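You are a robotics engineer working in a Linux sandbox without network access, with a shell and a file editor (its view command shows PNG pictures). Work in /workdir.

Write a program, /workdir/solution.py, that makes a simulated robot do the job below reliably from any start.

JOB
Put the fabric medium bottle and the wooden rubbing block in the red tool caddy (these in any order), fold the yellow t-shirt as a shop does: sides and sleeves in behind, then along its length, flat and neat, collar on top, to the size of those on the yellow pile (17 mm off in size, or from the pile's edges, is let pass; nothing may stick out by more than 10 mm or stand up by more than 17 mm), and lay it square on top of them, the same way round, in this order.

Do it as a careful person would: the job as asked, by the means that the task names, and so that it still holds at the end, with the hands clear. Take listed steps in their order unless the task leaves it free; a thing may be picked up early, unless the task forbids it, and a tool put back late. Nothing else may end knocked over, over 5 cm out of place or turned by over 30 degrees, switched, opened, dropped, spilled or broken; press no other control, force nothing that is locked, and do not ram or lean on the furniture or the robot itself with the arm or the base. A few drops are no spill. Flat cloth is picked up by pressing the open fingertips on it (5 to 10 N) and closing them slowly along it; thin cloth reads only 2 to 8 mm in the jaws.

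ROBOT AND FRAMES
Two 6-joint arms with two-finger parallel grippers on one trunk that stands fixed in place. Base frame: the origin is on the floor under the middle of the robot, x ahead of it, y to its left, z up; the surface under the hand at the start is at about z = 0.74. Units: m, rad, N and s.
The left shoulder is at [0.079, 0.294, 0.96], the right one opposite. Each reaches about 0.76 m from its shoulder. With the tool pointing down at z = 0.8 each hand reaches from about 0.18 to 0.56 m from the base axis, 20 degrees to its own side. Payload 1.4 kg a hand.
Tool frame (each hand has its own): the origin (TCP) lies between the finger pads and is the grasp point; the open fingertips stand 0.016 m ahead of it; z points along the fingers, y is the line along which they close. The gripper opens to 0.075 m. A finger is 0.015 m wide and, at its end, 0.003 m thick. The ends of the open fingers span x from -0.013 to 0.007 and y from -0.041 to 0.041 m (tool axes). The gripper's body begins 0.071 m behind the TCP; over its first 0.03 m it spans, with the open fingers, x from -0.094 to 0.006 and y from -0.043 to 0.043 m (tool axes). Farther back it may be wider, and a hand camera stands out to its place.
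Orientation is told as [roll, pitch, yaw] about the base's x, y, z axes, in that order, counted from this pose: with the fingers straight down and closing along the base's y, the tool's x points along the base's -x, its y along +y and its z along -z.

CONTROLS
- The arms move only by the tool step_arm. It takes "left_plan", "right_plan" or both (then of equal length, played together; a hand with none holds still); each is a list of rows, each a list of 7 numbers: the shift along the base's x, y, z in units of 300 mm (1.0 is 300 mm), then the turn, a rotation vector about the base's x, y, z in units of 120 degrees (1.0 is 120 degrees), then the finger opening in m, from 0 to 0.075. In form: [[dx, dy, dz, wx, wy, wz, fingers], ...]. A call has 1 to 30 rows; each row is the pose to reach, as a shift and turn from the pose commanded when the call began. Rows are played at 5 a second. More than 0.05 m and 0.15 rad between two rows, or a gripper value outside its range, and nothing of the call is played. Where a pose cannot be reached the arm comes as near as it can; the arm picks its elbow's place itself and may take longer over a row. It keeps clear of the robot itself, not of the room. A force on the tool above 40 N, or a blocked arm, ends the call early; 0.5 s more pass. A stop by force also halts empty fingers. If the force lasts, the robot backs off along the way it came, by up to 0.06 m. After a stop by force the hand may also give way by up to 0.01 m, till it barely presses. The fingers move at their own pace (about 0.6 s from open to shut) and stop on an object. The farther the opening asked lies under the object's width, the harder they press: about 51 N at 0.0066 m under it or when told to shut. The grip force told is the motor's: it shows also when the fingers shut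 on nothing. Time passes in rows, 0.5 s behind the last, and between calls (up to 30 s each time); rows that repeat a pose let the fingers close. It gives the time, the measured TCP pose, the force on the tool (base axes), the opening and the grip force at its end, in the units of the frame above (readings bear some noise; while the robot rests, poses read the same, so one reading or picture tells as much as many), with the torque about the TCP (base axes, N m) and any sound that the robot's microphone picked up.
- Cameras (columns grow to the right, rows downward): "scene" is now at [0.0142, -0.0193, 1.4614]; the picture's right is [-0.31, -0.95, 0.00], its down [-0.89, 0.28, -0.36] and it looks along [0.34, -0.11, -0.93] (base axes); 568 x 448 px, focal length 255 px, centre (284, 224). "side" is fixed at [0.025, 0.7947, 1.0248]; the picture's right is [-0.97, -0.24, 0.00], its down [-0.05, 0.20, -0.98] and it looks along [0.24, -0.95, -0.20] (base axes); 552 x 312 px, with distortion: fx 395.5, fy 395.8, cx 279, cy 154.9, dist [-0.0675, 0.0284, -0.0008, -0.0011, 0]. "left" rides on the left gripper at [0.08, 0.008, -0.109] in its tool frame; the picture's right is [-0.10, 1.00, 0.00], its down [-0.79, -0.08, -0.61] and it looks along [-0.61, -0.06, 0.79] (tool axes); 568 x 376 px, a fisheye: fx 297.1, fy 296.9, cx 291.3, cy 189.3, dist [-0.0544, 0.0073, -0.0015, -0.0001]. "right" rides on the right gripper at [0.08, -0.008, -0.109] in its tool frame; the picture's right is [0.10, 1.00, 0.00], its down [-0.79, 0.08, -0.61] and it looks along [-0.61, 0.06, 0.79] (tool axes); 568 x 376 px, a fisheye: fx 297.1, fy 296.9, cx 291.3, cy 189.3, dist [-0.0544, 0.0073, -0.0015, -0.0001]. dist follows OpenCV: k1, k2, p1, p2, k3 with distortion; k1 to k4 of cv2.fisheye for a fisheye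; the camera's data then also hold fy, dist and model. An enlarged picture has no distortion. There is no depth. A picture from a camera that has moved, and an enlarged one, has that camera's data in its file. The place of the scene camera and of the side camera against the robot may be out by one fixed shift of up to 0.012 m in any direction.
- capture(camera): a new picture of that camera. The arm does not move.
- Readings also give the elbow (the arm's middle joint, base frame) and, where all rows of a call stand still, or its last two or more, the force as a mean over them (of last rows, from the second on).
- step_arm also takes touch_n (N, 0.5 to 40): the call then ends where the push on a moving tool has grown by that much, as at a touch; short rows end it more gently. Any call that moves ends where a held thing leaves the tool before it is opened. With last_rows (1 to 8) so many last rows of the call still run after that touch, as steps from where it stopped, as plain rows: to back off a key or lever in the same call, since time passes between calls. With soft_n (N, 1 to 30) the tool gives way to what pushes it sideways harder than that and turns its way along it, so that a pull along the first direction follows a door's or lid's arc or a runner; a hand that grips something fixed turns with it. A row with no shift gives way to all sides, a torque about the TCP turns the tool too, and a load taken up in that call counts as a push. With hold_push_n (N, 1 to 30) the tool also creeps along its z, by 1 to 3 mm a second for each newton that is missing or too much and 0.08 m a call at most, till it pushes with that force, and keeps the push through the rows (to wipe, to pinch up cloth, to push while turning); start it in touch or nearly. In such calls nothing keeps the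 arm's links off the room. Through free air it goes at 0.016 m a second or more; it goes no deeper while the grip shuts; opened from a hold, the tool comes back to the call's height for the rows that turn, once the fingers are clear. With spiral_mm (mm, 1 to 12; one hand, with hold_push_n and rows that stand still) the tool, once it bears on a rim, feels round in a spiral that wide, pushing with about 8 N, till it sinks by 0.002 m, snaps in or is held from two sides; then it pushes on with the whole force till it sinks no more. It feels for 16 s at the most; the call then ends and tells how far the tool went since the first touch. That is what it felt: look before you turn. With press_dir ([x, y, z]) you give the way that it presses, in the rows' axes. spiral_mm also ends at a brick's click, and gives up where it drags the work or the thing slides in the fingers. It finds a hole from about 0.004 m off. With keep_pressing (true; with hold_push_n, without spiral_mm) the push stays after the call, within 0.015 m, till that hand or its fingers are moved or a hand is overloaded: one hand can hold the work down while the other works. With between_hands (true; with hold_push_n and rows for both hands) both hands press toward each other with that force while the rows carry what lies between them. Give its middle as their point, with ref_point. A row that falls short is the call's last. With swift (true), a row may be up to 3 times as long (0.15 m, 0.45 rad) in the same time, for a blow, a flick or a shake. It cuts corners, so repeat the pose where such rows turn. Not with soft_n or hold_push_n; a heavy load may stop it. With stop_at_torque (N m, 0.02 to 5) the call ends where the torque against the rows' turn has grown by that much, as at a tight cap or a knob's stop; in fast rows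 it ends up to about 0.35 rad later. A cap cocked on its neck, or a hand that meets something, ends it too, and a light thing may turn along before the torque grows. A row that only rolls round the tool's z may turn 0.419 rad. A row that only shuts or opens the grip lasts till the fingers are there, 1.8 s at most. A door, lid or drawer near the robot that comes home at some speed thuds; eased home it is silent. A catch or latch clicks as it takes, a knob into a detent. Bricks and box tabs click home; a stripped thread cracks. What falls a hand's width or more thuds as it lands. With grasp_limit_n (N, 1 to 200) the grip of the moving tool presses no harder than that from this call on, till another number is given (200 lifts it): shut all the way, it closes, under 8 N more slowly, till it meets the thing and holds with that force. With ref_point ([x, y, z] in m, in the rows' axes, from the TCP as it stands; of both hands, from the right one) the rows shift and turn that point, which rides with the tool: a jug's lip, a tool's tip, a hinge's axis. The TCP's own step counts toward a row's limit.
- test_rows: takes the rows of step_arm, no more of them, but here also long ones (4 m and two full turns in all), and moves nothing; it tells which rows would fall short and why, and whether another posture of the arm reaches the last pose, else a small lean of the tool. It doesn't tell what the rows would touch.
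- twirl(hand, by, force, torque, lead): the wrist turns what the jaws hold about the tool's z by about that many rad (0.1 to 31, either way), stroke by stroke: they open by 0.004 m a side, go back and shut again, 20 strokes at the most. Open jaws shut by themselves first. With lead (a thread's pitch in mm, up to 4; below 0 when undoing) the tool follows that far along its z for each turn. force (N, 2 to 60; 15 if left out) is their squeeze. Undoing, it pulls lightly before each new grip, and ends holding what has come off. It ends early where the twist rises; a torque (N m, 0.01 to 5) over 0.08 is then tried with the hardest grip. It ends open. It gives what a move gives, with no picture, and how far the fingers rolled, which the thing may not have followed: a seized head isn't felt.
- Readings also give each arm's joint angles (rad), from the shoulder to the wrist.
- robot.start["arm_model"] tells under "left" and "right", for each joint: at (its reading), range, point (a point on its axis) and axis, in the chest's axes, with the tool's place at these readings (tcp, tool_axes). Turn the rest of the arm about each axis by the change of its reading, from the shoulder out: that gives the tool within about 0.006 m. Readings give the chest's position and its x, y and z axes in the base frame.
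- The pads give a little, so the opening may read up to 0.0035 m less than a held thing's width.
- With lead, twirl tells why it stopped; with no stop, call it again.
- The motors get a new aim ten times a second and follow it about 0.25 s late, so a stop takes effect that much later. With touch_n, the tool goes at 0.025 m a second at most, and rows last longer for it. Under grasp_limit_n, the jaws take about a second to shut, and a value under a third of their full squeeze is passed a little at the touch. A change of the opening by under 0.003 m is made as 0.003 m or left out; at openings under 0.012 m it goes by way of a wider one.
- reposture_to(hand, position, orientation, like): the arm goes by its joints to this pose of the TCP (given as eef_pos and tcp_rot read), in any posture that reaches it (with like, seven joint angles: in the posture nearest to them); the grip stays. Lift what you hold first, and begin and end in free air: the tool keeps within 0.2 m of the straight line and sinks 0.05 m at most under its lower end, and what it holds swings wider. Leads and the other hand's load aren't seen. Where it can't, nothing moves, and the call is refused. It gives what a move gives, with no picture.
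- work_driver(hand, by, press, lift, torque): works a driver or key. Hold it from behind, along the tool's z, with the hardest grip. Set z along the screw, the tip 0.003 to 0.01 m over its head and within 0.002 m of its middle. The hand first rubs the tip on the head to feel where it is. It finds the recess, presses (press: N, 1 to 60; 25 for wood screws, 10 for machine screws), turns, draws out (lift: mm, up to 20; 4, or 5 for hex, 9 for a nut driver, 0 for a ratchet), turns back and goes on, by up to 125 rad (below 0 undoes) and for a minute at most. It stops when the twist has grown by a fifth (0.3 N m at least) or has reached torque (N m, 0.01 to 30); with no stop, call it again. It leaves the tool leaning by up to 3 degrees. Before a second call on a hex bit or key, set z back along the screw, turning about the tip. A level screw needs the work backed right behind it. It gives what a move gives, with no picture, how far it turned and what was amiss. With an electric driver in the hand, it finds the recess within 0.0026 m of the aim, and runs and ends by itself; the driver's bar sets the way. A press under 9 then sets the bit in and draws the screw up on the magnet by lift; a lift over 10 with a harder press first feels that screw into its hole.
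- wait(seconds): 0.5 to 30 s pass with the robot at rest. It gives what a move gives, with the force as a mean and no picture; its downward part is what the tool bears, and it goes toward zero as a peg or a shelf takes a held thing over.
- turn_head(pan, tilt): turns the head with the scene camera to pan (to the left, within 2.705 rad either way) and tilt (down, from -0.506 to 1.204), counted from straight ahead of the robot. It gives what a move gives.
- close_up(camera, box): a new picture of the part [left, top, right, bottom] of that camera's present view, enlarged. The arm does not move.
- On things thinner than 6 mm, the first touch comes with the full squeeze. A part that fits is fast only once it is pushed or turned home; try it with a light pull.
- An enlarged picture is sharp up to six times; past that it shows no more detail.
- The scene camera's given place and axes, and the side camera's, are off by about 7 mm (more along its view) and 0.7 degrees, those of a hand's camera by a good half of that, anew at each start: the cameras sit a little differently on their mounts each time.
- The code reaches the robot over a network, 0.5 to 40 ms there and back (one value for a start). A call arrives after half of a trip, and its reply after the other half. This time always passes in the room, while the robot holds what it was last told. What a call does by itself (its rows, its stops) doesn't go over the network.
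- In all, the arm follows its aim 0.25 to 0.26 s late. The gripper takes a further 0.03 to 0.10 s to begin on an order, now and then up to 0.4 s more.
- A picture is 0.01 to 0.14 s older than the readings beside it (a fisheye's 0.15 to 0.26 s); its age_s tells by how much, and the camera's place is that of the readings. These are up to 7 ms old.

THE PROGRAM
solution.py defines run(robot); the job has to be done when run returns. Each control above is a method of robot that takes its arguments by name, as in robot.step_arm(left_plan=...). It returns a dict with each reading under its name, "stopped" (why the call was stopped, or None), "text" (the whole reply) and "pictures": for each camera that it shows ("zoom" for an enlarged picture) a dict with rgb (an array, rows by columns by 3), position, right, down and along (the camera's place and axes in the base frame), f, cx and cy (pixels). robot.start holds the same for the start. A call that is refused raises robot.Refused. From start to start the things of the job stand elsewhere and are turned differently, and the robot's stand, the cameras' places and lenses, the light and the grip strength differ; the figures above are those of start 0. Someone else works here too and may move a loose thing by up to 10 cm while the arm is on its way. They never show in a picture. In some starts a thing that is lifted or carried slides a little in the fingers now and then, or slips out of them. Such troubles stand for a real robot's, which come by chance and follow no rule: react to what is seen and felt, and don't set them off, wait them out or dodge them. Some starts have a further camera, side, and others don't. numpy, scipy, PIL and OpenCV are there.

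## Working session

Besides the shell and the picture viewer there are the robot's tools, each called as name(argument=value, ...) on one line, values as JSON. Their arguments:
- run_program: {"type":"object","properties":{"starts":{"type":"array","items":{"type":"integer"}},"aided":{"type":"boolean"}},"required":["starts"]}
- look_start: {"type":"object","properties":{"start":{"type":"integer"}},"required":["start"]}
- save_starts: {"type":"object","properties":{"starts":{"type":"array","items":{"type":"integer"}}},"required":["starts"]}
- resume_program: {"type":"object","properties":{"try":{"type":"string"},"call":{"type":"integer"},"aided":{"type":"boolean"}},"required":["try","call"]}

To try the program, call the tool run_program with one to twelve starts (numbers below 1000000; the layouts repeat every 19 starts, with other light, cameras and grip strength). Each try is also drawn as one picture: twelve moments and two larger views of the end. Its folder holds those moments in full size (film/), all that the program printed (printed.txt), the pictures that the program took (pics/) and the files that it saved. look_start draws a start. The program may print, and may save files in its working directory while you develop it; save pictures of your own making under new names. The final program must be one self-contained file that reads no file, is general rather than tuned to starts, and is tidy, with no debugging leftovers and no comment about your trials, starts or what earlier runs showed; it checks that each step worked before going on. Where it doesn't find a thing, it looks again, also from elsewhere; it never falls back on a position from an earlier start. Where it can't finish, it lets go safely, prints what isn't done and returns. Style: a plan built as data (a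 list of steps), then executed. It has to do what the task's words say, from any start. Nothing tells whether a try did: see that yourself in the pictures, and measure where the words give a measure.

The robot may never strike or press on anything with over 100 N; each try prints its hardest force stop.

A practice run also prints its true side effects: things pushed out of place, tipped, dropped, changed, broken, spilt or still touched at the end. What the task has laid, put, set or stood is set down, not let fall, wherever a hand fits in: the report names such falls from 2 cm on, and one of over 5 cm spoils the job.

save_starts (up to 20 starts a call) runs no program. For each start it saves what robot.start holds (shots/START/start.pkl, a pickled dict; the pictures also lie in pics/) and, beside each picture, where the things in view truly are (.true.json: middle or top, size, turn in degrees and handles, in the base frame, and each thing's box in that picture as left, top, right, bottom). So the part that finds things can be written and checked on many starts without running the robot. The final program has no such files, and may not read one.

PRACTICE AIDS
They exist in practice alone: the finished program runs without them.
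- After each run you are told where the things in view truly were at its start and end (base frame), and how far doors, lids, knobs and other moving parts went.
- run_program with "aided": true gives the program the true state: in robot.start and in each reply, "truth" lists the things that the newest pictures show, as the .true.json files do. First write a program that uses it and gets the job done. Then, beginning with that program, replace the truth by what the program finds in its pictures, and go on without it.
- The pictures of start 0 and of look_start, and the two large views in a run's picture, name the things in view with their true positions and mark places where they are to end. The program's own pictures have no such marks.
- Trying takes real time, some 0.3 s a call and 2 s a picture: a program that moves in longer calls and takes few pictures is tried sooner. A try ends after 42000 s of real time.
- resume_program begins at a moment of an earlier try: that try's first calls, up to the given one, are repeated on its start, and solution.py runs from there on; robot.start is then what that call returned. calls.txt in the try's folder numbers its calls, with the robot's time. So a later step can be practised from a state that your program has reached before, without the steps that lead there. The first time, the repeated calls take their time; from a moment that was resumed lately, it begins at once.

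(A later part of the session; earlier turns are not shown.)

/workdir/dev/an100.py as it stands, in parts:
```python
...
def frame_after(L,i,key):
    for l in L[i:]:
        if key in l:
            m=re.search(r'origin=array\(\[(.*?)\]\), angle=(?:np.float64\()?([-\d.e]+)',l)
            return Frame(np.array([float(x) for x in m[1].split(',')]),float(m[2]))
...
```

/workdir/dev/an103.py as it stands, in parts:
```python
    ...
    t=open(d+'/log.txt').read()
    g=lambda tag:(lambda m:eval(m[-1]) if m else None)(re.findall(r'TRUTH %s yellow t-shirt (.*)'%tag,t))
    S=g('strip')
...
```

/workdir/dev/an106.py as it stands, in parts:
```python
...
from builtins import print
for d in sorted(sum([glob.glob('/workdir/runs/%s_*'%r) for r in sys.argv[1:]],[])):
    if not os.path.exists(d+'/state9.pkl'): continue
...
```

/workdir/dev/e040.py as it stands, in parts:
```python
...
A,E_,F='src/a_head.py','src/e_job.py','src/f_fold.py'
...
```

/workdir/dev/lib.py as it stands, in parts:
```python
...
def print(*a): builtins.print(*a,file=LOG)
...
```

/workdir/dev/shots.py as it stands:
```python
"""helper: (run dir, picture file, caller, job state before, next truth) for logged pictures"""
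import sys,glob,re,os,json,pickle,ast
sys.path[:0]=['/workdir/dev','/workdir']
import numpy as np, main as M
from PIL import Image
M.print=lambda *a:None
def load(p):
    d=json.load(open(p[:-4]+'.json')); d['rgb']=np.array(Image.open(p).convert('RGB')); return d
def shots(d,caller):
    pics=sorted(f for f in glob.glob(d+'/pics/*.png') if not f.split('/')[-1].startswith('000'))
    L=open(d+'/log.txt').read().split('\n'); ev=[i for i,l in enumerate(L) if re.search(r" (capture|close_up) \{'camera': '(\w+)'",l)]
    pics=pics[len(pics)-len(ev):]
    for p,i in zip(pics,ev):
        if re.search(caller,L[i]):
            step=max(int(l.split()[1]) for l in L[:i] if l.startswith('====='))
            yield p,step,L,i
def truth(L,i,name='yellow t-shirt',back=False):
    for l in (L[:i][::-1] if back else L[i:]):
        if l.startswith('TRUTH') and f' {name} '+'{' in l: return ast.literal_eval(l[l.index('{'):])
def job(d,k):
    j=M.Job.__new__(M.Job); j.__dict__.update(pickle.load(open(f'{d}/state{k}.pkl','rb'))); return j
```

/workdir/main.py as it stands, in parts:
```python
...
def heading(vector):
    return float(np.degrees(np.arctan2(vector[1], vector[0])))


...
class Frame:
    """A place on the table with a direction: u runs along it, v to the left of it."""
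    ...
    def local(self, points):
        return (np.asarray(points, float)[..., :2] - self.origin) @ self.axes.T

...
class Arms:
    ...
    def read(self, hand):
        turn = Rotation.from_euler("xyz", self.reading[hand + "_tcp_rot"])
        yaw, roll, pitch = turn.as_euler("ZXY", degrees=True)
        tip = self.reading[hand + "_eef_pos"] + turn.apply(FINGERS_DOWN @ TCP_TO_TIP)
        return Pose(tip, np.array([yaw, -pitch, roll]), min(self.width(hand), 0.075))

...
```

```bash
cd /workdir; for r in 038 039 040 041 042; do echo "-- $r"; grep -A12 "^HEM_POINT" dev/src_$r/f_fold.py | grep -E "HEM_POINT|HEM_RANGE|\(-0.0|\(0\.1|\(0\.2" | cut -c1-150; done; cd dev; for r in 039 040 041 042; do python3 an98.py $r 2>&1 | cut -c1-200; done; python3 an102.py 040 041 042 | cut -c1-200
```

```text
-- 038
HEM_POINT, SHOULDER_POINT, SIDE_POINT = np.array([(0.028, 0.098), (0.392, 0.098), (0.13, 0.135)])
HEM_RANGE, STRIP_ANGLE, STRIP_Y = (0.26, 0.303), -5.0, -0.03
ZIGZAG = [(-0.044, 0.361)] * 4 + [(0.041, 0.322), (0.174, 0.242), (0.251, 0.178),
                                  (0.212, 0.178), (0.106, 0.058), (0.06, 0.026), (RIDGE, 0.012)]
-- 039
HEM_POINT, SHOULDER_POINT, SIDE_POINT = np.array([(0.028, 0.091), (0.392, 0.098), (0.13, 0.135)])
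HEM_RANGE, STRIP_ANGLE, STRIP_Y = (0.26, 0.303), -5.0, -0.03
ZIGZAGS = {"left": [(-0.06, 0.355)] * 4 + [(0.025, 0.316), (0.158, 0.236), (0.243, 0.172),
                                           (0.204, 0.172), (0.1, 0.055), (0.06, 0.026), (RIDGE, 0.012)],
           "right": [(-0.044, 0.361)] * 4 + [(0.041, 0.322), (0.174, 0.242), (0.267, 0.178),
                                             (0.228, 0.178), (0.106, 0.058), (0.06, 0.026), (RIDGE, 0.012)]}
-- 040
HEM_POINT, SHOULDER_POINT, SIDE_POINT = np.array([(0.028, 0.086), (0.392, 0.095), (0.13, 0.135)])
HEM_RANGE, STRIP_ANGLE, STRIP_Y = (0.26, 0.303), -5.0, -0.03
ZIGZAGS = {"left": [(-0.066, 0.35)] * 4 + [(0.019, 0.311), (0.15, 0.231), (0.233, 0.166),
                                            (0.194, 0.166), (0.096, 0.053), (0.06, 0.026), (RIDGE, 0.012)],
           "right": [(-0.052, 0.357)] * 4 + [(0.033, 0.318), (0.166, 0.238), (0.263, 0.174),
                                             (0.224, 0.174), (0.103, 0.056), (0.06, 0.026), (RIDGE, 0.012)]}
-- 041
HEM_POINT, SHOULDER_POINT, SIDE_POINT = np.array([(0.028, 0.078), (0.392, 0.095), (0.13, 0.135)])
HEM_RANGE, STRIP_ANGLE, STRIP_Y = (0.26, 0.303), -2.8, -0.044
ZIGZAGS = {"left": [(-0.115, 0.35)] * 4 + [(-0.04, 0.311), (0.088, 0.231), (0.207, 0.138),
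                                            (0.168, 0.138), (0.083, 0.045), (0.055, 0.024), (RIDGE, 0.012)],
           "right": [(-0.056, 0.355)] * 4 + [(0.029, 0.316), (0.162, 0.236), (0.26, 0.172),
                                             (0.221, 0.172), (0.1, 0.055), (0.06, 0.026), (RIDGE, 0.012)]}
-- 042
HEM_POINT, SHOULDER_POINT, SIDE_POINT = np.array([(0.028, 0.083), (0.392, 0.095), (0.13, 0.135)])
HEM_RANGE, STRIP_ANGLE, STRIP_Y = (0.26, 0.303), -4.0, -0.036
ZIGZAGS = {"left": [(-0.088, 0.35)] * 4 + [(-0.008, 0.311), (0.122, 0.231), (0.221, 0.153),
                                            (0.182, 0.153), (0.09, 0.049), (0.058, 0.025), (RIDGE, 0.012)],
           "right": [(-0.054, 0.356)] * 4 + [(0.031, 0.317), (0.164, 0.237), (0.262, 0.173),
                                             (0.223, 0.173), (0.102, 0.056), (0.06, 0.026), (RIDGE, 0.012)]}
039_47  L9 hem 183 sh 170 own [ 42. -20.  68. -53.] nk  -4 | Lturn z 171 dy 225 | R x 673 z 174 dy 244 [-9. 41.  0.] span 369  folded 191 170 slv  66 -51 done 175 176 slv  67 -50
039_52  L14 hem 177 sh 166 own [ 36. -16.  70. -50.] nk -15 | Lturn z 168 dy 221 | R x 635 z 174 dy 249 [-9. 31.  0.] span 361  folded 169 182 slv  54 -46 done 152 183 slv  34 -55
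039_55  L17 hem 184 sh 200 own [ 28. -38.  31. -32.] nk  10 | Lturn z 166 dy 222 | R x 632 z 177 dy 248 [-9. 31.  0.] span 375  folded 188 208 slv  22 -27 done 185 223 slv  22 -24
039_57  L0 hem 177 sh 176 own [ 33. -41.  56. -46.] nk  -1 | Lturn z 164 dy 218 | R x 626 z 175 dy 248 [-10.  33.   0.] span 371  folded 188 186 slv  49 -41 done 181 198 slv  55 -27
039_59  L2 hem 175 sh 182 own [ 39. -10.  72. -41.] nk -21 | Lturn z 170 dy 224 | R x 636 z 177 dy 246 [-8. 32.  0.] span 364  folded 182 183 slv  73 -38 done 172 187 slv  69 -37
039_61  L4 hem 176 sh 174 own [ 50. -19.  68. -50.] nk  -5 | Lturn z 171 dy 222 | R x 684 z 172 dy 241 [-9. 43.  0.] span 383  folded 179 173 slv  67 -48 done 166 185 slv  66 -48
040_49  L11 hem 168 sh 187 own [ 25. -14.  63. -46.] nk  -4 | Lturn z 160 dy 214 | R x 619 z 168 dy 241 [-10.  30.   0.] span 363  folded 179 187 slv  58 -49 done 156 195 slv  52 -52
040_60  L3 hem 176 sh 189 own [ 54. -30.  59. -43.] nk  -3 | Lturn z 163 dy 212 | R x 623 z 172 dy 240 [-7. 32.  0.] span 375  folded 173 192 slv  54 -43 done 169 205 slv  52 -39
040_66  L9 hem 203 sh 198 own [ 37. -69.  31. -47.] nk  10 | Lturn z 164 dy 207 | R x 677 z 180 dy 236 [-9. 41.  0.] span 371  folded 178 197 slv  29 -46 done 171 222 slv  25 -44
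040_74  L17 hem 160 sh 192 own [ 18. -10.  59. -47.] nk  -7 | Lturn z 165 dy 211 | R x 624 z 177 dy 241 [-10.  29.   0.] span 367  folded 174 194 slv  54 -46 done 169 204 slv  54 -42
040_80  L4 hem 185 sh 176 own [ 41. -40.  67. -46.] nk   1 | Lturn z 164 dy 212 | R x 685 z 177 dy 242 [-10.  44.   0.] span 385  folded 174 184 slv  60 -49 done 174 188 slv  61 -49
041_49  L11 hem 143 sh 167 own [  5.   9.  82. -54.] nk -15 | Lturn z 138 dy 190 | R x 637 z 171 dy 242 [-10.  32.   2.] span 365  folded 166 176 slv  73 -55 done 146 189 slv  72 -54
041_60  L3 hem 150 sh 174 own [  6.   4.  66. -65.] nk   4 | Lturn z 138 dy 187 | R x 642 z 171 dy 235 [-9. 34.  0.] span 372  folded 159 180 slv  61 -61
041_66  L9 hem 152 sh 168 own [ 18.   1.  79. -63.] nk  -6 | Lturn z 137 dy 184 | R x 690 z 172 dy 232 [-10.  42.   1.] span 375  folded 157 176 slv  76 -61 done 145 195 slv  67 -69
041_74  L17 hem 139 sh 174 own [ 11.  20.  76. -44.] nk  -8 | Lturn z 137 dy 186 | R x 635 z 171 dy 234 [-9. 31.  1.] span 367  folded 148 177 slv  75 -45 done 135 180 slv  69 -47
041_80  L4 hem 147 sh 168 own [  3.   4.  72. -69.] nk  -4 | Lturn z 137 dy 186 | R x 690 z 171 dy 235 [-9. 44.  1.] span 377  folded 161 171 slv  64 -69 done 143 174 slv  71 -63
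042_32  L13 hem 194 sh 173 own [ 31. -40.  63. -58.] nk   1 | Lturn z 154 dy 199 | R x 682 z 170 dy 240 [-11.  43.   0.] span 378  folded 166 183 slv  52 -58 done 162 199 slv  65 -41
042_34  L15 hem 145 sh 166 own [  3.  -2.  78. -48.] nk  -6 | Lturn z 152 dy 202 | R x 628 z 168 dy 239 [-11.  32.   0.] span 368  folded 178 182 slv  59 -51 done 164 197 slv  60 -48
042_37  L18 hem 161 sh 166 own [ 24. -11.  78. -51.] nk -13 | Lturn z 151 dy 205 | R x 635 z 168 dy 240 [-11.  33.   0.] span 373  folded 170 176 slv  75 -49 done 160 186 slv  75 -52
042_60  L3 hem 159 sh 170 own [ 19.   1.  60. -74.] nk  -4 | Lturn z 152 dy 203 | R x 628 z 170 dy 239 [-8. 31.  0.] span 366  folded 161 183 slv  60 -66 done 157 201 slv  57 -68
042_66  L9 hem 169 sh 173 own [ 22.  -5.  73. -58.] nk   0 | Lturn z 154 dy 200 | R x 684 z 174 dy 231 [-9. 42.  1.] span 376  folded 172 171 slv  74 -54 done 169 175 slv  72 -54
042_78  L2 hem 157 sh 171 own [ 11.  -3.  77. -51.] nk  -8 | Lturn z 152 dy 200 | R x 640 z 172 dy 238 [-8. 33.  1.] span 364  folded 162 178 slv  69 -51 done 154 196 slv  63 -53
run      hemW shW | stage: (crease-top angle, hem mean v shift, hem spread change)   | pinch1 du yawL yawR wL wR | pinch2 line-top yawL yawR wL wR | steer
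040_49  168 187 | f   0.6  -20   -3 p   3.0  -23  -13 d  -3.2  -22   14 |  -4.4   6  -4 4.5 4.0 |  -3.1   6  -4 6.7 6.5 | -0.6 -1.4
040_60  177 190 | f   3.7   10  -13 p   4.8   10  -23 d   7.1   17    5 |  -6.7   5  -5 5.9 7.1 |  -0.1   3  -6 6.2 6.8 | 0.6 0.8
040_66  203 198 | f  -2.5   -4   17 p  -0.1   -1   15 d   4.6   34   43 |  -6.8  10  -5 4.8 6.1 |   2.8   6  -4 4.0 5.0 | 2.0 4.7
040_74  160 193 | f  -1.1    6   23 p  -1.0    3   21 d   0.0    7   36 |  -3.8   6  -3 5.6 6.1 |   1.6   1  -8 5.2 8.3 | 3.9 6.0
040_80  185 176 | f   6.4   -6    8 p   7.7   -6    2 d   6.9   25   36 |  -5.2  13  -3 6.7 5.1 |   2.8   9  -1 5.1 6.2 | 2.9 3.9
041_49  143 168 | f  -1.5  -30    6 p  -3.7  -26    5 d   1.9  -25   23 |  -4.3   7  -6 6.3 6.5 |   0.9  -9 -22 5.0 6.5 | 2.1 3.7
041_66  153 168 | f   4.6    5   34 p   2.3    2   31 d   2.2   16   32 |  -6.1  11  -8 6.1 3.2 |  -3.6   7  -7 7.8 4.3 | 2.2 3.5
041_74  139 175 | f   2.9  -14    6 p   1.1  -14    3 d   1.5  -10   12 |  -9.2   4  -8 3.4 5.8 |   0.9   2 -11 7.4 7.9 | 4.9 6.0
041_80  147 169 | f  -3.3  -25   19 p  -2.5  -24   16 d   2.0  -11   37 |  -7.2  17  -8 6.9 3.9 |  -0.2   2 -12 5.1 5.7 | 4.7 6.0
042_32  194 173 | f  -7.6  -25   14 p  -6.8  -26    5 d  -5.4  -19   19 |  -6.2   7  -6 6.4 6.4 |  -2.0   1 -12 4.8 7.7 | 3.4 4.8
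042_34  146 166 | f  -1.5  -23   17 p  -2.1  -21   12 d   0.7  -14   22 |  -4.1   9  -4 6.2 6.9 |   3.9  -3 -10 5.5 8.5 | 1.6 3.3
042_37  162 166 | f   1.9    6   27 p   2.4    7   15 d   4.6   19   35 |  -6.5   5  -8 7.4 4.7 |   0.9   3 -11 5.3 7.8 | 1.6 2.8
042_60  159 170 | f  -0.2   -6   18 p  -0.1   -6   13 d   3.2    8   30 |  -7.5   7  -6 7.4 4.0 |  -0.6   0 -14 5.3 8.4 | 2.6 4.4
042_66  170 173 | f   7.2    6   32 p   6.5    4   29 d   4.7   29   39 |  -5.8   8  -5 3.7 6.6 |  -2.5   1 -12 4.3 6.1 | 2.1 2.5
042_78  157 171 | f   2.1   -2    9 p   0.6   -3    4 d  -2.2   -8   16 |  -5.9   9  -5 7.3 7.3 |   0.2  10 -10 6.5 8.0 | -0.2 0.2
```

```bash
cd /workdir; for r in 040 041 042; do for d in runs/${r}_start*; do echo "$d"; grep -E "^PILE" $d/log.txt | sed -E 's/np.float64//g; s/Frame\(origin=//g; s/angle=//g; s/([0-9]\.[0-9]{3})[0-9]+/\1/g; s/[()]//g' | paste - - - | cut -c1-190; done; done; cat dev/dryret.py
```

```text
runs/040_start49
PILE stroke 0.169 73.016	PILE pushed array[ 0.339, -0.217], 5.850	PILE array[ 0.346, -0.212], 3.024 array[ 0.407, -0.610], 10.152
PILE stroke 0.200 56.770	PILE pushed array[ 0.371, -0.41  ], 14.400	PILE array[ 0.371, -0.404], 10.594 array[ 0.407, -0.610], 10.152
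PILE stroke 0.208 -23.353	PILE pushed array[ 0.406, -0.611 ], 1.718	PILE array[ 0.390, -0.601], -0.599 array[ 0.407, -0.610], 10.152
runs/040_start60
PILE stroke 0.161 -39.515	PILE pushed array[ 0.360, -0.215], -6.401	PILE array[ 0.346, -0.213], -9.012 array[ 0.312 , -0.578], 14.417
PILE stroke 0.182 12.478	PILE pushed array[ 0.322, -0.394], -6.730	PILE array[ 0.321, -0.389], -7.990 array[ 0.312 , -0.578], 14.417
PILE stroke 0.188 53.265	PILE pushed array[ 0.306, -0.575], 2.041	PILE array[ 0.308, -0.566], 2.165 array[ 0.312 , -0.578], 14.417
runs/040_start66
PILE stroke 0.169 140.0	PILE pushed array[ 0.350, -0.207], 14.711	PILE array[ 0.362, -0.208], 12.898 array[ 0.501, -0.598], 1.310
PILE stroke 0.205 81.425	PILE pushed array[ 0.427, -0.403], 29.632	PILE array[ 0.434 , -0.401], 28.187 array[ 0.501, -0.598], 1.310
PILE stroke 0.205 -104.756	PILE pushed array[ 0.52  , -0.591], 6.674	PILE array[ 0.503, -0.592 ], 5.813 array[ 0.501, -0.598], 1.310
runs/040_start74
PILE stroke 0.180 -6.123	PILE pushed array[ 0.355 , -0.207], -0.420	PILE array[ 0.343, -0.205], -5.738 array[ 0.327, -0.631], 4.945
PILE stroke 0.141 36.468	PILE pushed array[ 0.331, -0.345], -0.567	PILE array[ 0.326, -0.342], -5.681 array[ 0.327, -0.631], 4.945
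PILE stroke 0.143 69.752	PILE pushed array[ 0.315, -0.485], 4.355	PILE array[ 0.314 , -0.482], -0.546 array[ 0.327, -0.631], 4.945
PILE stroke 0.149 7.025	PILE pushed array[ 0.310, -0.630], -7.498	PILE array[ 0.300, -0.622], -11.652 array[ 0.327, -0.631], 4.945
runs/040_start78
runs/040_start80
PILE stroke 0.194 140.0	PILE pushed array[ 0.338 , -0.203], 13.596	PILE array[ 0.349, -0.197], 8.233 array[ 0.443 , -0.474], -2.285
PILE stroke 0.143 140.0	PILE pushed array[ 0.375, -0.342], 28.348	PILE array[ 0.386, -0.333], 22.543 array[ 0.443 , -0.474], -2.285
PILE stroke 0.152 -87.796	PILE pushed array[ 0.450, -0.474], 9.193	PILE array[ 0.426, -0.471], 4.788 array[ 0.443 , -0.474], -2.285
runs/041_start49
runs/041_start60
runs/041_start66
runs/041_start74
runs/041_start78
runs/041_start80
runs/042_start32
PILE stroke 0.149 140.0	PILE pushed array[ 0.348, -0.202], 14.877	PILE array[ 0.364, -0.197], 16.799 array[ 0.502, -0.531], 4.966
PILE stroke 0.180 80.019	PILE pushed array[ 0.430, -0.365], 31.203	PILE array[ 0.440, -0.359], 33.357 array[ 0.502, -0.531], 4.966
PILE stroke 0.177 -140.0	PILE pushed array[ 0.536, -0.518 ], 8.475	PILE array[ 0.509, -0.523], 11.185 array[ 0.502, -0.531], 4.966
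runs/042_start34
PILE stroke 0.167 43.519	PILE pushed array[ 0.365, -0.233], 8.719	PILE array[ 0.368, -0.230], 6.140 array[ 0.388, -0.617], -17.467
PILE stroke 0.193 17.469	PILE pushed array[ 0.395, -0.420], 9.523	PILE array[ 0.389, -0.416 ], 6.834 array[ 0.388, -0.617], -17.467
PILE stroke 0.200 -89.207	PILE pushed array[ 0.404, -0.618], -11.025	PILE array[ 0.383, -0.601], -12.266 array[ 0.388, -0.617], -17.467
runs/042_start37
PILE stroke 0.189 84.860	PILE pushed array[ 0.345, -0.231], 10.369	PILE array[ 0.346, -0.223], 1.877 array[ 0.403, -0.489], -1.847
PILE stroke 0.133 129.910	PILE pushed array[ 0.355 , -0.359], 19.234	PILE array[ 0.355, -0.352], 11.605 array[ 0.403, -0.489], -1.847
PILE stroke 0.143 -8.555	PILE pushed array[ 0.388, -0.490], 10.373	PILE array[ 0.368, -0.482], 2.304 array[ 0.403, -0.489], -1.847
runs/042_start60
PILE stroke 0.155 -50.716	PILE pushed array[ 0.366, -0.229], -6.857	PILE array[ 0.351, -0.228], -7.602 array[ 0.312, -0.576 ], 14.343
PILE stroke 0.174 -8.495	PILE pushed array[ 0.331, -0.401 ], -9.088	PILE array[ 0.325, -0.396], -9.780 array[ 0.312, -0.576 ], 14.343
PILE stroke 0.178 61.055	PILE pushed array[ 0.293, -0.509], -4.814	PILE array[ 0.308, -0.505], -3.058 array[ 0.312, -0.576 ], 14.343
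PILE stroke 0.070 58.478	PILE pushed array[ 0.303, -0.575], 1.045	PILE array[ 0.308 , -0.570], 1.860 array[ 0.312, -0.576 ], 14.343
runs/042_start66
PILE stroke 0.166 140.0	PILE pushed array[ 0.346, -0.213], 15.899	PILE array[ 0.359, -0.215], 14.909 array[ 0.502, -0.593], 1.283
PILE stroke 0.200 79.203	PILE pushed array[ 0.429, -0.404], 30.826	PILE array[ 0.434, -0.402], 32.490 array[ 0.502, -0.593], 1.283
PILE stroke 0.197 -138.559	PILE pushed array[ 0.529 , -0.583], 5.137	PILE array[ 0.504, -0.585], 8.081 array[ 0.502, -0.593], 1.283
runs/042_start78
PILE stroke 0.183 80.980	PILE pushed array[ 0.313, -0.254 ], 8.107	PILE array[ 0.352, -0.252], 4.827 array[ 0.425, -0.683], 1.680
PILE stroke 0.145 70.199	PILE pushed array[ 0.369, -0.395], 15.035	PILE array[ 0.364, -0.397], 11.381 array[ 0.425, -0.683], 1.680
PILE stroke 0.146 43.742	PILE pushed array[ 0.390, -0.541], 9.781	PILE array[ 0.389, -0.539], 7.327 array[ 0.425, -0.683], 1.680
PILE stroke 0.147 -13.006	PILE pushed array[ 0.401, -0.687], -6.588	PILE array[ 0.397, -0.679], -8.565 array[ 0.425, -0.683], 1.680
s=open('/workdir/dev/dry.py').read()
s=s.replace("    print('==',k,LAY[k])\n","    w=working_place(job); job.set_pile(Frame(w.origin+(0,float(os.environ.get('DY',.015))),float(os.environ.get('A',-4))),.806)\n").replace('PLAN[3:]','PLAN[10:]')
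s=s.replace("except Trouble as e: print('  TROUBLE',name,e); break","except Trouble as e: print('  TROUBLE',name,e)")
s=s.replace("        st=m.stat\n","        st=m.stat; print(k,'miss',((m.true.origin-job.pile_home.origin)*1000).round(),round(m.true.angle-pa),'t',round(m.t),st); continue\n")
exec(s)
```

```bash
cd /workdir; cat dev/fin.py | head -30; for r in 039 040 041 042; do for d in runs/${r}_start*; do grep -E "TRUTH (done|home) yellow t-shirt" $d/log.txt | tail -1 | python3 -c "
import sys,ast
for l in sys.stdin:
    t=ast.literal_eval(l[l.index('{'):]); print('$d'[5:],t['centre'][2],{k:v for k,v in t.items() if k not in('centre','corners','own_corners','neck')})"; done; done | cut -c1-220
```

```text
"""fin.py RUN starts : the shirt's true corners in the frame of the top pile shirt"""
import sys,re,ast,numpy as np
np.set_printoptions(precision=0,suppress=True,linewidth=200)
for s in sys.argv[2].split(','):
    L=[l for l in open(f'/workdir/runs/{sys.argv[1]}_start{s}/log.txt') if l.startswith('TRUTH')]
    seen=None
    for i,l in enumerate(L):
        tag=l.split()[1]
        if 'yellow t-shirt' in l and (tag in('done','home','yellow') or i>=len(L)-3):
            t=ast.literal_eval(l[l.index('{'):]); p=ast.literal_eval(L[i+1][L[i+1].index('{'):]); q=ast.literal_eval(L[i+2][L[i+2].index('{'):]) if i+2<len(L) else p
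            if str(t)==seen: continue
            seen=str(t)
            a=np.radians(p['yaw']+90); R=np.array([[np.cos(a),np.sin(a)],[-np.sin(a),np.cos(a)]])
            f=lambda x:(np.array(x)[...,:2]-p['centre'][:2])@R.T*1000
            c=f(t['corners']); c=c[np.lexsort((c[:,1]>0,c[:,0]>0))]
            print(s,tag,'top',round((t['top_z']-.782)*1000),'corners',*c,'neck',f(t['neck']),'hem',*f(t['own_corners'][:2]),'slv',*f(t['own_corners'][2:]),'| pile',p['centre'][:2],p['yaw']+90,'lower',f(q['centre']),q['yaw']-p['yaw'])
039_start47 0.791 {'top_z': 0.808, 'lies_open': 0.31}
039_start52 0.793 {'top_z': 0.816, 'lies_open': 0.27}
039_start55 0.776 {'top_z': 0.811, 'lies_open': 0.15}
039_start57 0.79 {'top_z': 0.814, 'lies_open': 0.29}
039_start59 0.791 {'top_z': 0.81, 'lies_open': 0.3}
039_start61 0.791 {'top_z': 0.812, 'lies_open': 0.3}
040_start49 0.793 {'top_z': 0.811, 'lies_open': 0.28}
040_start60 0.791 {'top_z': 0.81, 'lies_open': 0.29}
040_start66 0.791 {'top_z': 0.815, 'lies_open': 0.29}
040_start74 0.792 {'top_z': 0.809, 'lies_open': 0.28}
040_start80 0.791 {'top_z': 0.81, 'lies_open': 0.31}
041_start49 0.794 {'top_z': 0.822, 'lies_open': 0.26}
041_start66 0.793 {'top_z': 0.816, 'lies_open': 0.27}
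041_start74 0.796 {'top_z': 0.825, 'lies_open': 0.24}
041_start80 0.794 {'top_z': 0.82, 'lies_open': 0.25}
042_start32 0.792 {'top_z': 0.814, 'lies_open': 0.28}
042_start34 0.793 {'top_z': 0.813, 'lies_open': 0.27}
042_start37 0.793 {'top_z': 0.815, 'lies_open': 0.28}
042_start60 0.793 {'top_z': 0.814, 'lies_open': 0.27}
042_start66 0.792 {'top_z': 0.816, 'lies_open': 0.29}
042_start78 0.793 {'top_z': 0.815, 'lies_open': 0.25}
```

```bash
cd /workdir/dev; cat > an107.py <<'E'
from shots import *
from main import Frame,heading
from builtins import print
for d in sorted(sum([glob.glob('/workdir/runs/%s_*'%r) for r in sys.argv[1:]],[])):
    t=open(d+'/log.txt').read()
    g=lambda tag:(lambda m:eval(m[-1]) if m else None)(re.findall(r'TRUTH %s yellow t-shirt (.*)'%tag,t))
    if not g('pushed'): continue
    line=d[14:].replace('start','').ljust(7)+' L%-2d'%(int(d.split('start')[1])%19); S=g('strip'); line+=' hem x %.0f %.0f'%tuple(1e3*np.array(S['own_corners'])[:2,0])
    for tag in('folded','pushed','done'):
        T=g(tag)
        if not T: continue
        k=np.array(T['corners'])[:,:2]; n=k[np.argsort(k[:,0])][:2].mean(0); F=Frame(n,heading(np.array(T['neck'][:2])-n))
        line+=' | %s x %.0f hem u %.0f %.0f neck %.0f top %.0f'%(tag[0],n[0]*1e3,*F.local(np.array(T['own_corners']))[:2,0]*1e3,F.local(T['neck'])[0]*1e3,T['top_z']*1e3-(782 if tag=='done' else 740))
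    print(line)
E
python3 an107.py 039 040 041 042
```

```text
039_47  L9  hem x 320 315 | f x 295 hem u 75 91 neck 219 top 41 | p x 505 hem u 77 91 neck 217 top 41 | d x 232 hem u 164 196 neck 225 top 26
039_52  L14 hem x 268 274 | f x 252 hem u 52 55 neck 203 top 45 | p x 501 hem u 59 56 neck 205 top 45 | d x 248 hem u 207 208 neck 207 top 35
039_55  L17 hem x 267 261 | f x 243 hem u 54 50 neck 207 top 43 | p x 500 hem u 50 54 neck 211 top 38 | d x 238 hem u 198 197 neck 216 top 30
039_57  L0  hem x 272 254 | f x 249 hem u 56 62 neck 210 top 39 | p x 504 hem u 57 66 neck 212 top 38 | d x 248 hem u 174 212 neck 206 top 33
039_59  L2  hem x 274 265 | f x 243 hem u 47 66 neck 221 top 36 | p x 501 hem u 49 64 neck 218 top 38 | d x 224 hem u 169 195 neck 226 top 28
039_61  L4  hem x 327 318 | f x 301 hem u 74 88 neck 223 top 35 | p x 508 hem u 76 91 neck 221 top 35 | d x 241 hem u 171 197 neck 222 top 30
040_49  L11 hem x 271 261 | f x 244 hem u 105 109 neck 204 top 37 | p x 501 hem u 108 112 neck 206 top 39 | d x 226 hem u 189 194 neck 213 top 28
040_60  L3  hem x 275 279 | f x 248 hem u 80 86 neck 215 top 36 | p x 504 hem u 79 87 neck 215 top 41 | d x 248 hem u 183 195 neck 209 top 28
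040_66  L9  hem x 320 311 | f x 310 hem u 34 65 neck 210 top 40 | p x 503 hem u 29 66 neck 208 top 44 | d x 253 hem u 203 193 neck 202 top 34
040_74  L17 hem x 256 251 | f x 238 hem u 73 84 neck 207 top 35 | p x 495 hem u 76 88 neck 210 top 35 | d x 239 hem u 197 201 neck 210 top 27
040_80  L4  hem x 327 322 | f x 300 hem u 68 92 neck 219 top 37 | p x 501 hem u 67 95 neck 218 top 36 | d x 234 hem u 176 198 neck 222 top 27
041_49  L11 hem x 263 261 | f x 246 hem u 65 59 neck 207 top 40 | p x 497 hem u 67 61 neck 204 top 44 | d x 241 hem u 185 194 neck 209 top 40
041_66  L9  hem x 337 328 | f x 303 hem u 40 46 neck 212 top 40 | p x 500 hem u 40 45 neck 210 top 38 | d x 243 hem u 190 199 neck 213 top 34
041_74  L17 hem x 263 267 | f x 250 hem u 40 37 neck 208 top 47 | p x 499 hem u 38 34 neck 206 top 43 | d x 231 hem u 185 195 neck 207 top 43
041_80  L4  hem x 330 338 | f x 302 hem u 62 75 neck 202 top 42 | p x 500 hem u 62 77 neck 204 top 39 | d x 242 hem u 204 196 neck 208 top 38
042_32  L13 hem x 321 305 | f x 300 hem u 69 93 neck 211 top 36 | p x 501 hem u 70 93 neck 209 top 40 | d x 240 hem u 215 187 neck 210 top 32
042_34  L15 hem x 270 261 | f x 246 hem u 67 62 neck 207 top 36 | p x 506 hem u 66 62 neck 204 top 40 | d x 246 hem u 189 200 neck 208 top 31
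042_37  L18 hem x 276 258 | f x 235 hem u 61 51 neck 219 top 40 | p x 501 hem u 63 50 neck 213 top 45 | d x 228 hem u 178 202 neck 218 top 34
042_60  L3  hem x 267 278 | f x 246 hem u 65 76 neck 212 top 39 | p x 507 hem u 64 76 neck 210 top 37 | d x 252 hem u 200 195 neck 213 top 31
042_66  L9  hem x 333 326 | f x 296 hem u 58 72 neck 217 top 34 | p x 503 hem u 58 72 neck 216 top 34 | d x 234 hem u 174 197 neck 222 top 29
042_78  L2  hem x 271 267 | f x 242 hem u 73 73 neck 211 top 41 | p x 498 hem u 72 70 neck 207 top 41 | d x 228 hem u 201 195 neck 206 top 34
```

```bash
cd /workdir; for d in dev/src_03[4-9] dev/src_04*; do echo "$d $(grep -hE '^(NEAREST_FOLD|RISING|TUCKING)' $d/f_fold.py | tr '\n' ' ')"; done | cut -c1-330; for f in runs/02[5-9]_start*/main_used.py runs/03[0-3]_start*/main_used.py; do echo "${f:5:3} $(grep -hE '^(NEAREST_FOLD|RISING|FOLD_TRAVEL|FOLD_ADV)' $f | tr '\n' ' ')"; done | sort -u | cut -c1-260
```

```text
dev/src_034 TUCKING = [(0.005, 0.035), (0.06, 0.115), (0.135, 0.162), (0.06, 0.152), (-0.1, 0.15), (-0.14, 0.1), (-0.165, 0.04), (-0.19, 0.016)] 
dev/src_035 TUCKING = [(0.005, 0.035), (0.06, 0.115), (0.135, 0.162), (0.06, 0.152), (-0.1, 0.15), (-0.135, 0.1), (-0.15, 0.06)] 
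dev/src_036 RISING = [(-0.03, 0.065), (0.0, 0.1)] TUCKING = [(0.075, 0.1), (0.037, 0.06), (0.012, 0.03), (0.0, 0.018)] 
dev/src_037 RISING = [(-0.03, 0.085), (0.0, 0.14)] TUCKING = [(0.11, 0.14), (0.055, 0.085), (0.02, 0.04), (0.0, 0.018)] 
dev/src_038 RISING = [(-0.03, 0.07), (0.0, 0.11)] TUCKING = [(0.085, 0.11), (0.042, 0.066), (0.014, 0.032), (0.0, 0.018)] NEAREST_FOLD, FOLD_TRAVEL, FOLD_ADVANCE = 0.262, 0.275, (0.03, 0.08) 
dev/src_039 RISING = [(-0.03, 0.07), (0.0, 0.11)] TUCKING = [(0.085, 0.11), (0.042, 0.066), (0.014, 0.032), (0.0, 0.018)] NEAREST_FOLD, FOLD_TRAVEL, FOLD_ADVANCE = 0.262, 0.275, (0.03, 0.08) 
dev/src_040 RISING = [(-0.03, 0.07), (0.0, 0.11)] TUCKING = [(0.085, 0.11), (0.042, 0.066), (0.014, 0.032), (0.0, 0.018)] NEAREST_FOLD, FOLD_TRAVEL, FOLD_ADVANCE = 0.262, 0.275, (0.03, 0.08) 
dev/src_041 RISING = [(-0.03, 0.07), (0.0, 0.11)] TUCKING = [(0.085, 0.11), (0.042, 0.066), (0.014, 0.032), (0.0, 0.018)] NEAREST_FOLD, FOLD_TRAVEL, FOLD_ADVANCE = 0.262, 0.275, (0.03, 0.08) 
dev/src_042 RISING = [(-0.03, 0.07), (0.0, 0.11)] TUCKING = [(0.085, 0.11), (0.042, 0.066), (0.014, 0.032), (0.0, 0.018)] NEAREST_FOLD, FOLD_TRAVEL, FOLD_ADVANCE = 0.262, 0.275, (0.03, 0.08) 
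dev/src_043 RISING = [(-0.03, 0.07), (0.0, 0.11)] TUCKING = [(0.085, 0.11), (0.042, 0.066), (0.014, 0.032), (0.0, 0.018)] NEAREST_FOLD, FOLD_TRAVEL, FOLD_ADVANCE = 0.262, 0.275, (0.03, 0.08) 
025 
026 
027 
028 
029 
030 
031 
032 
033 
```

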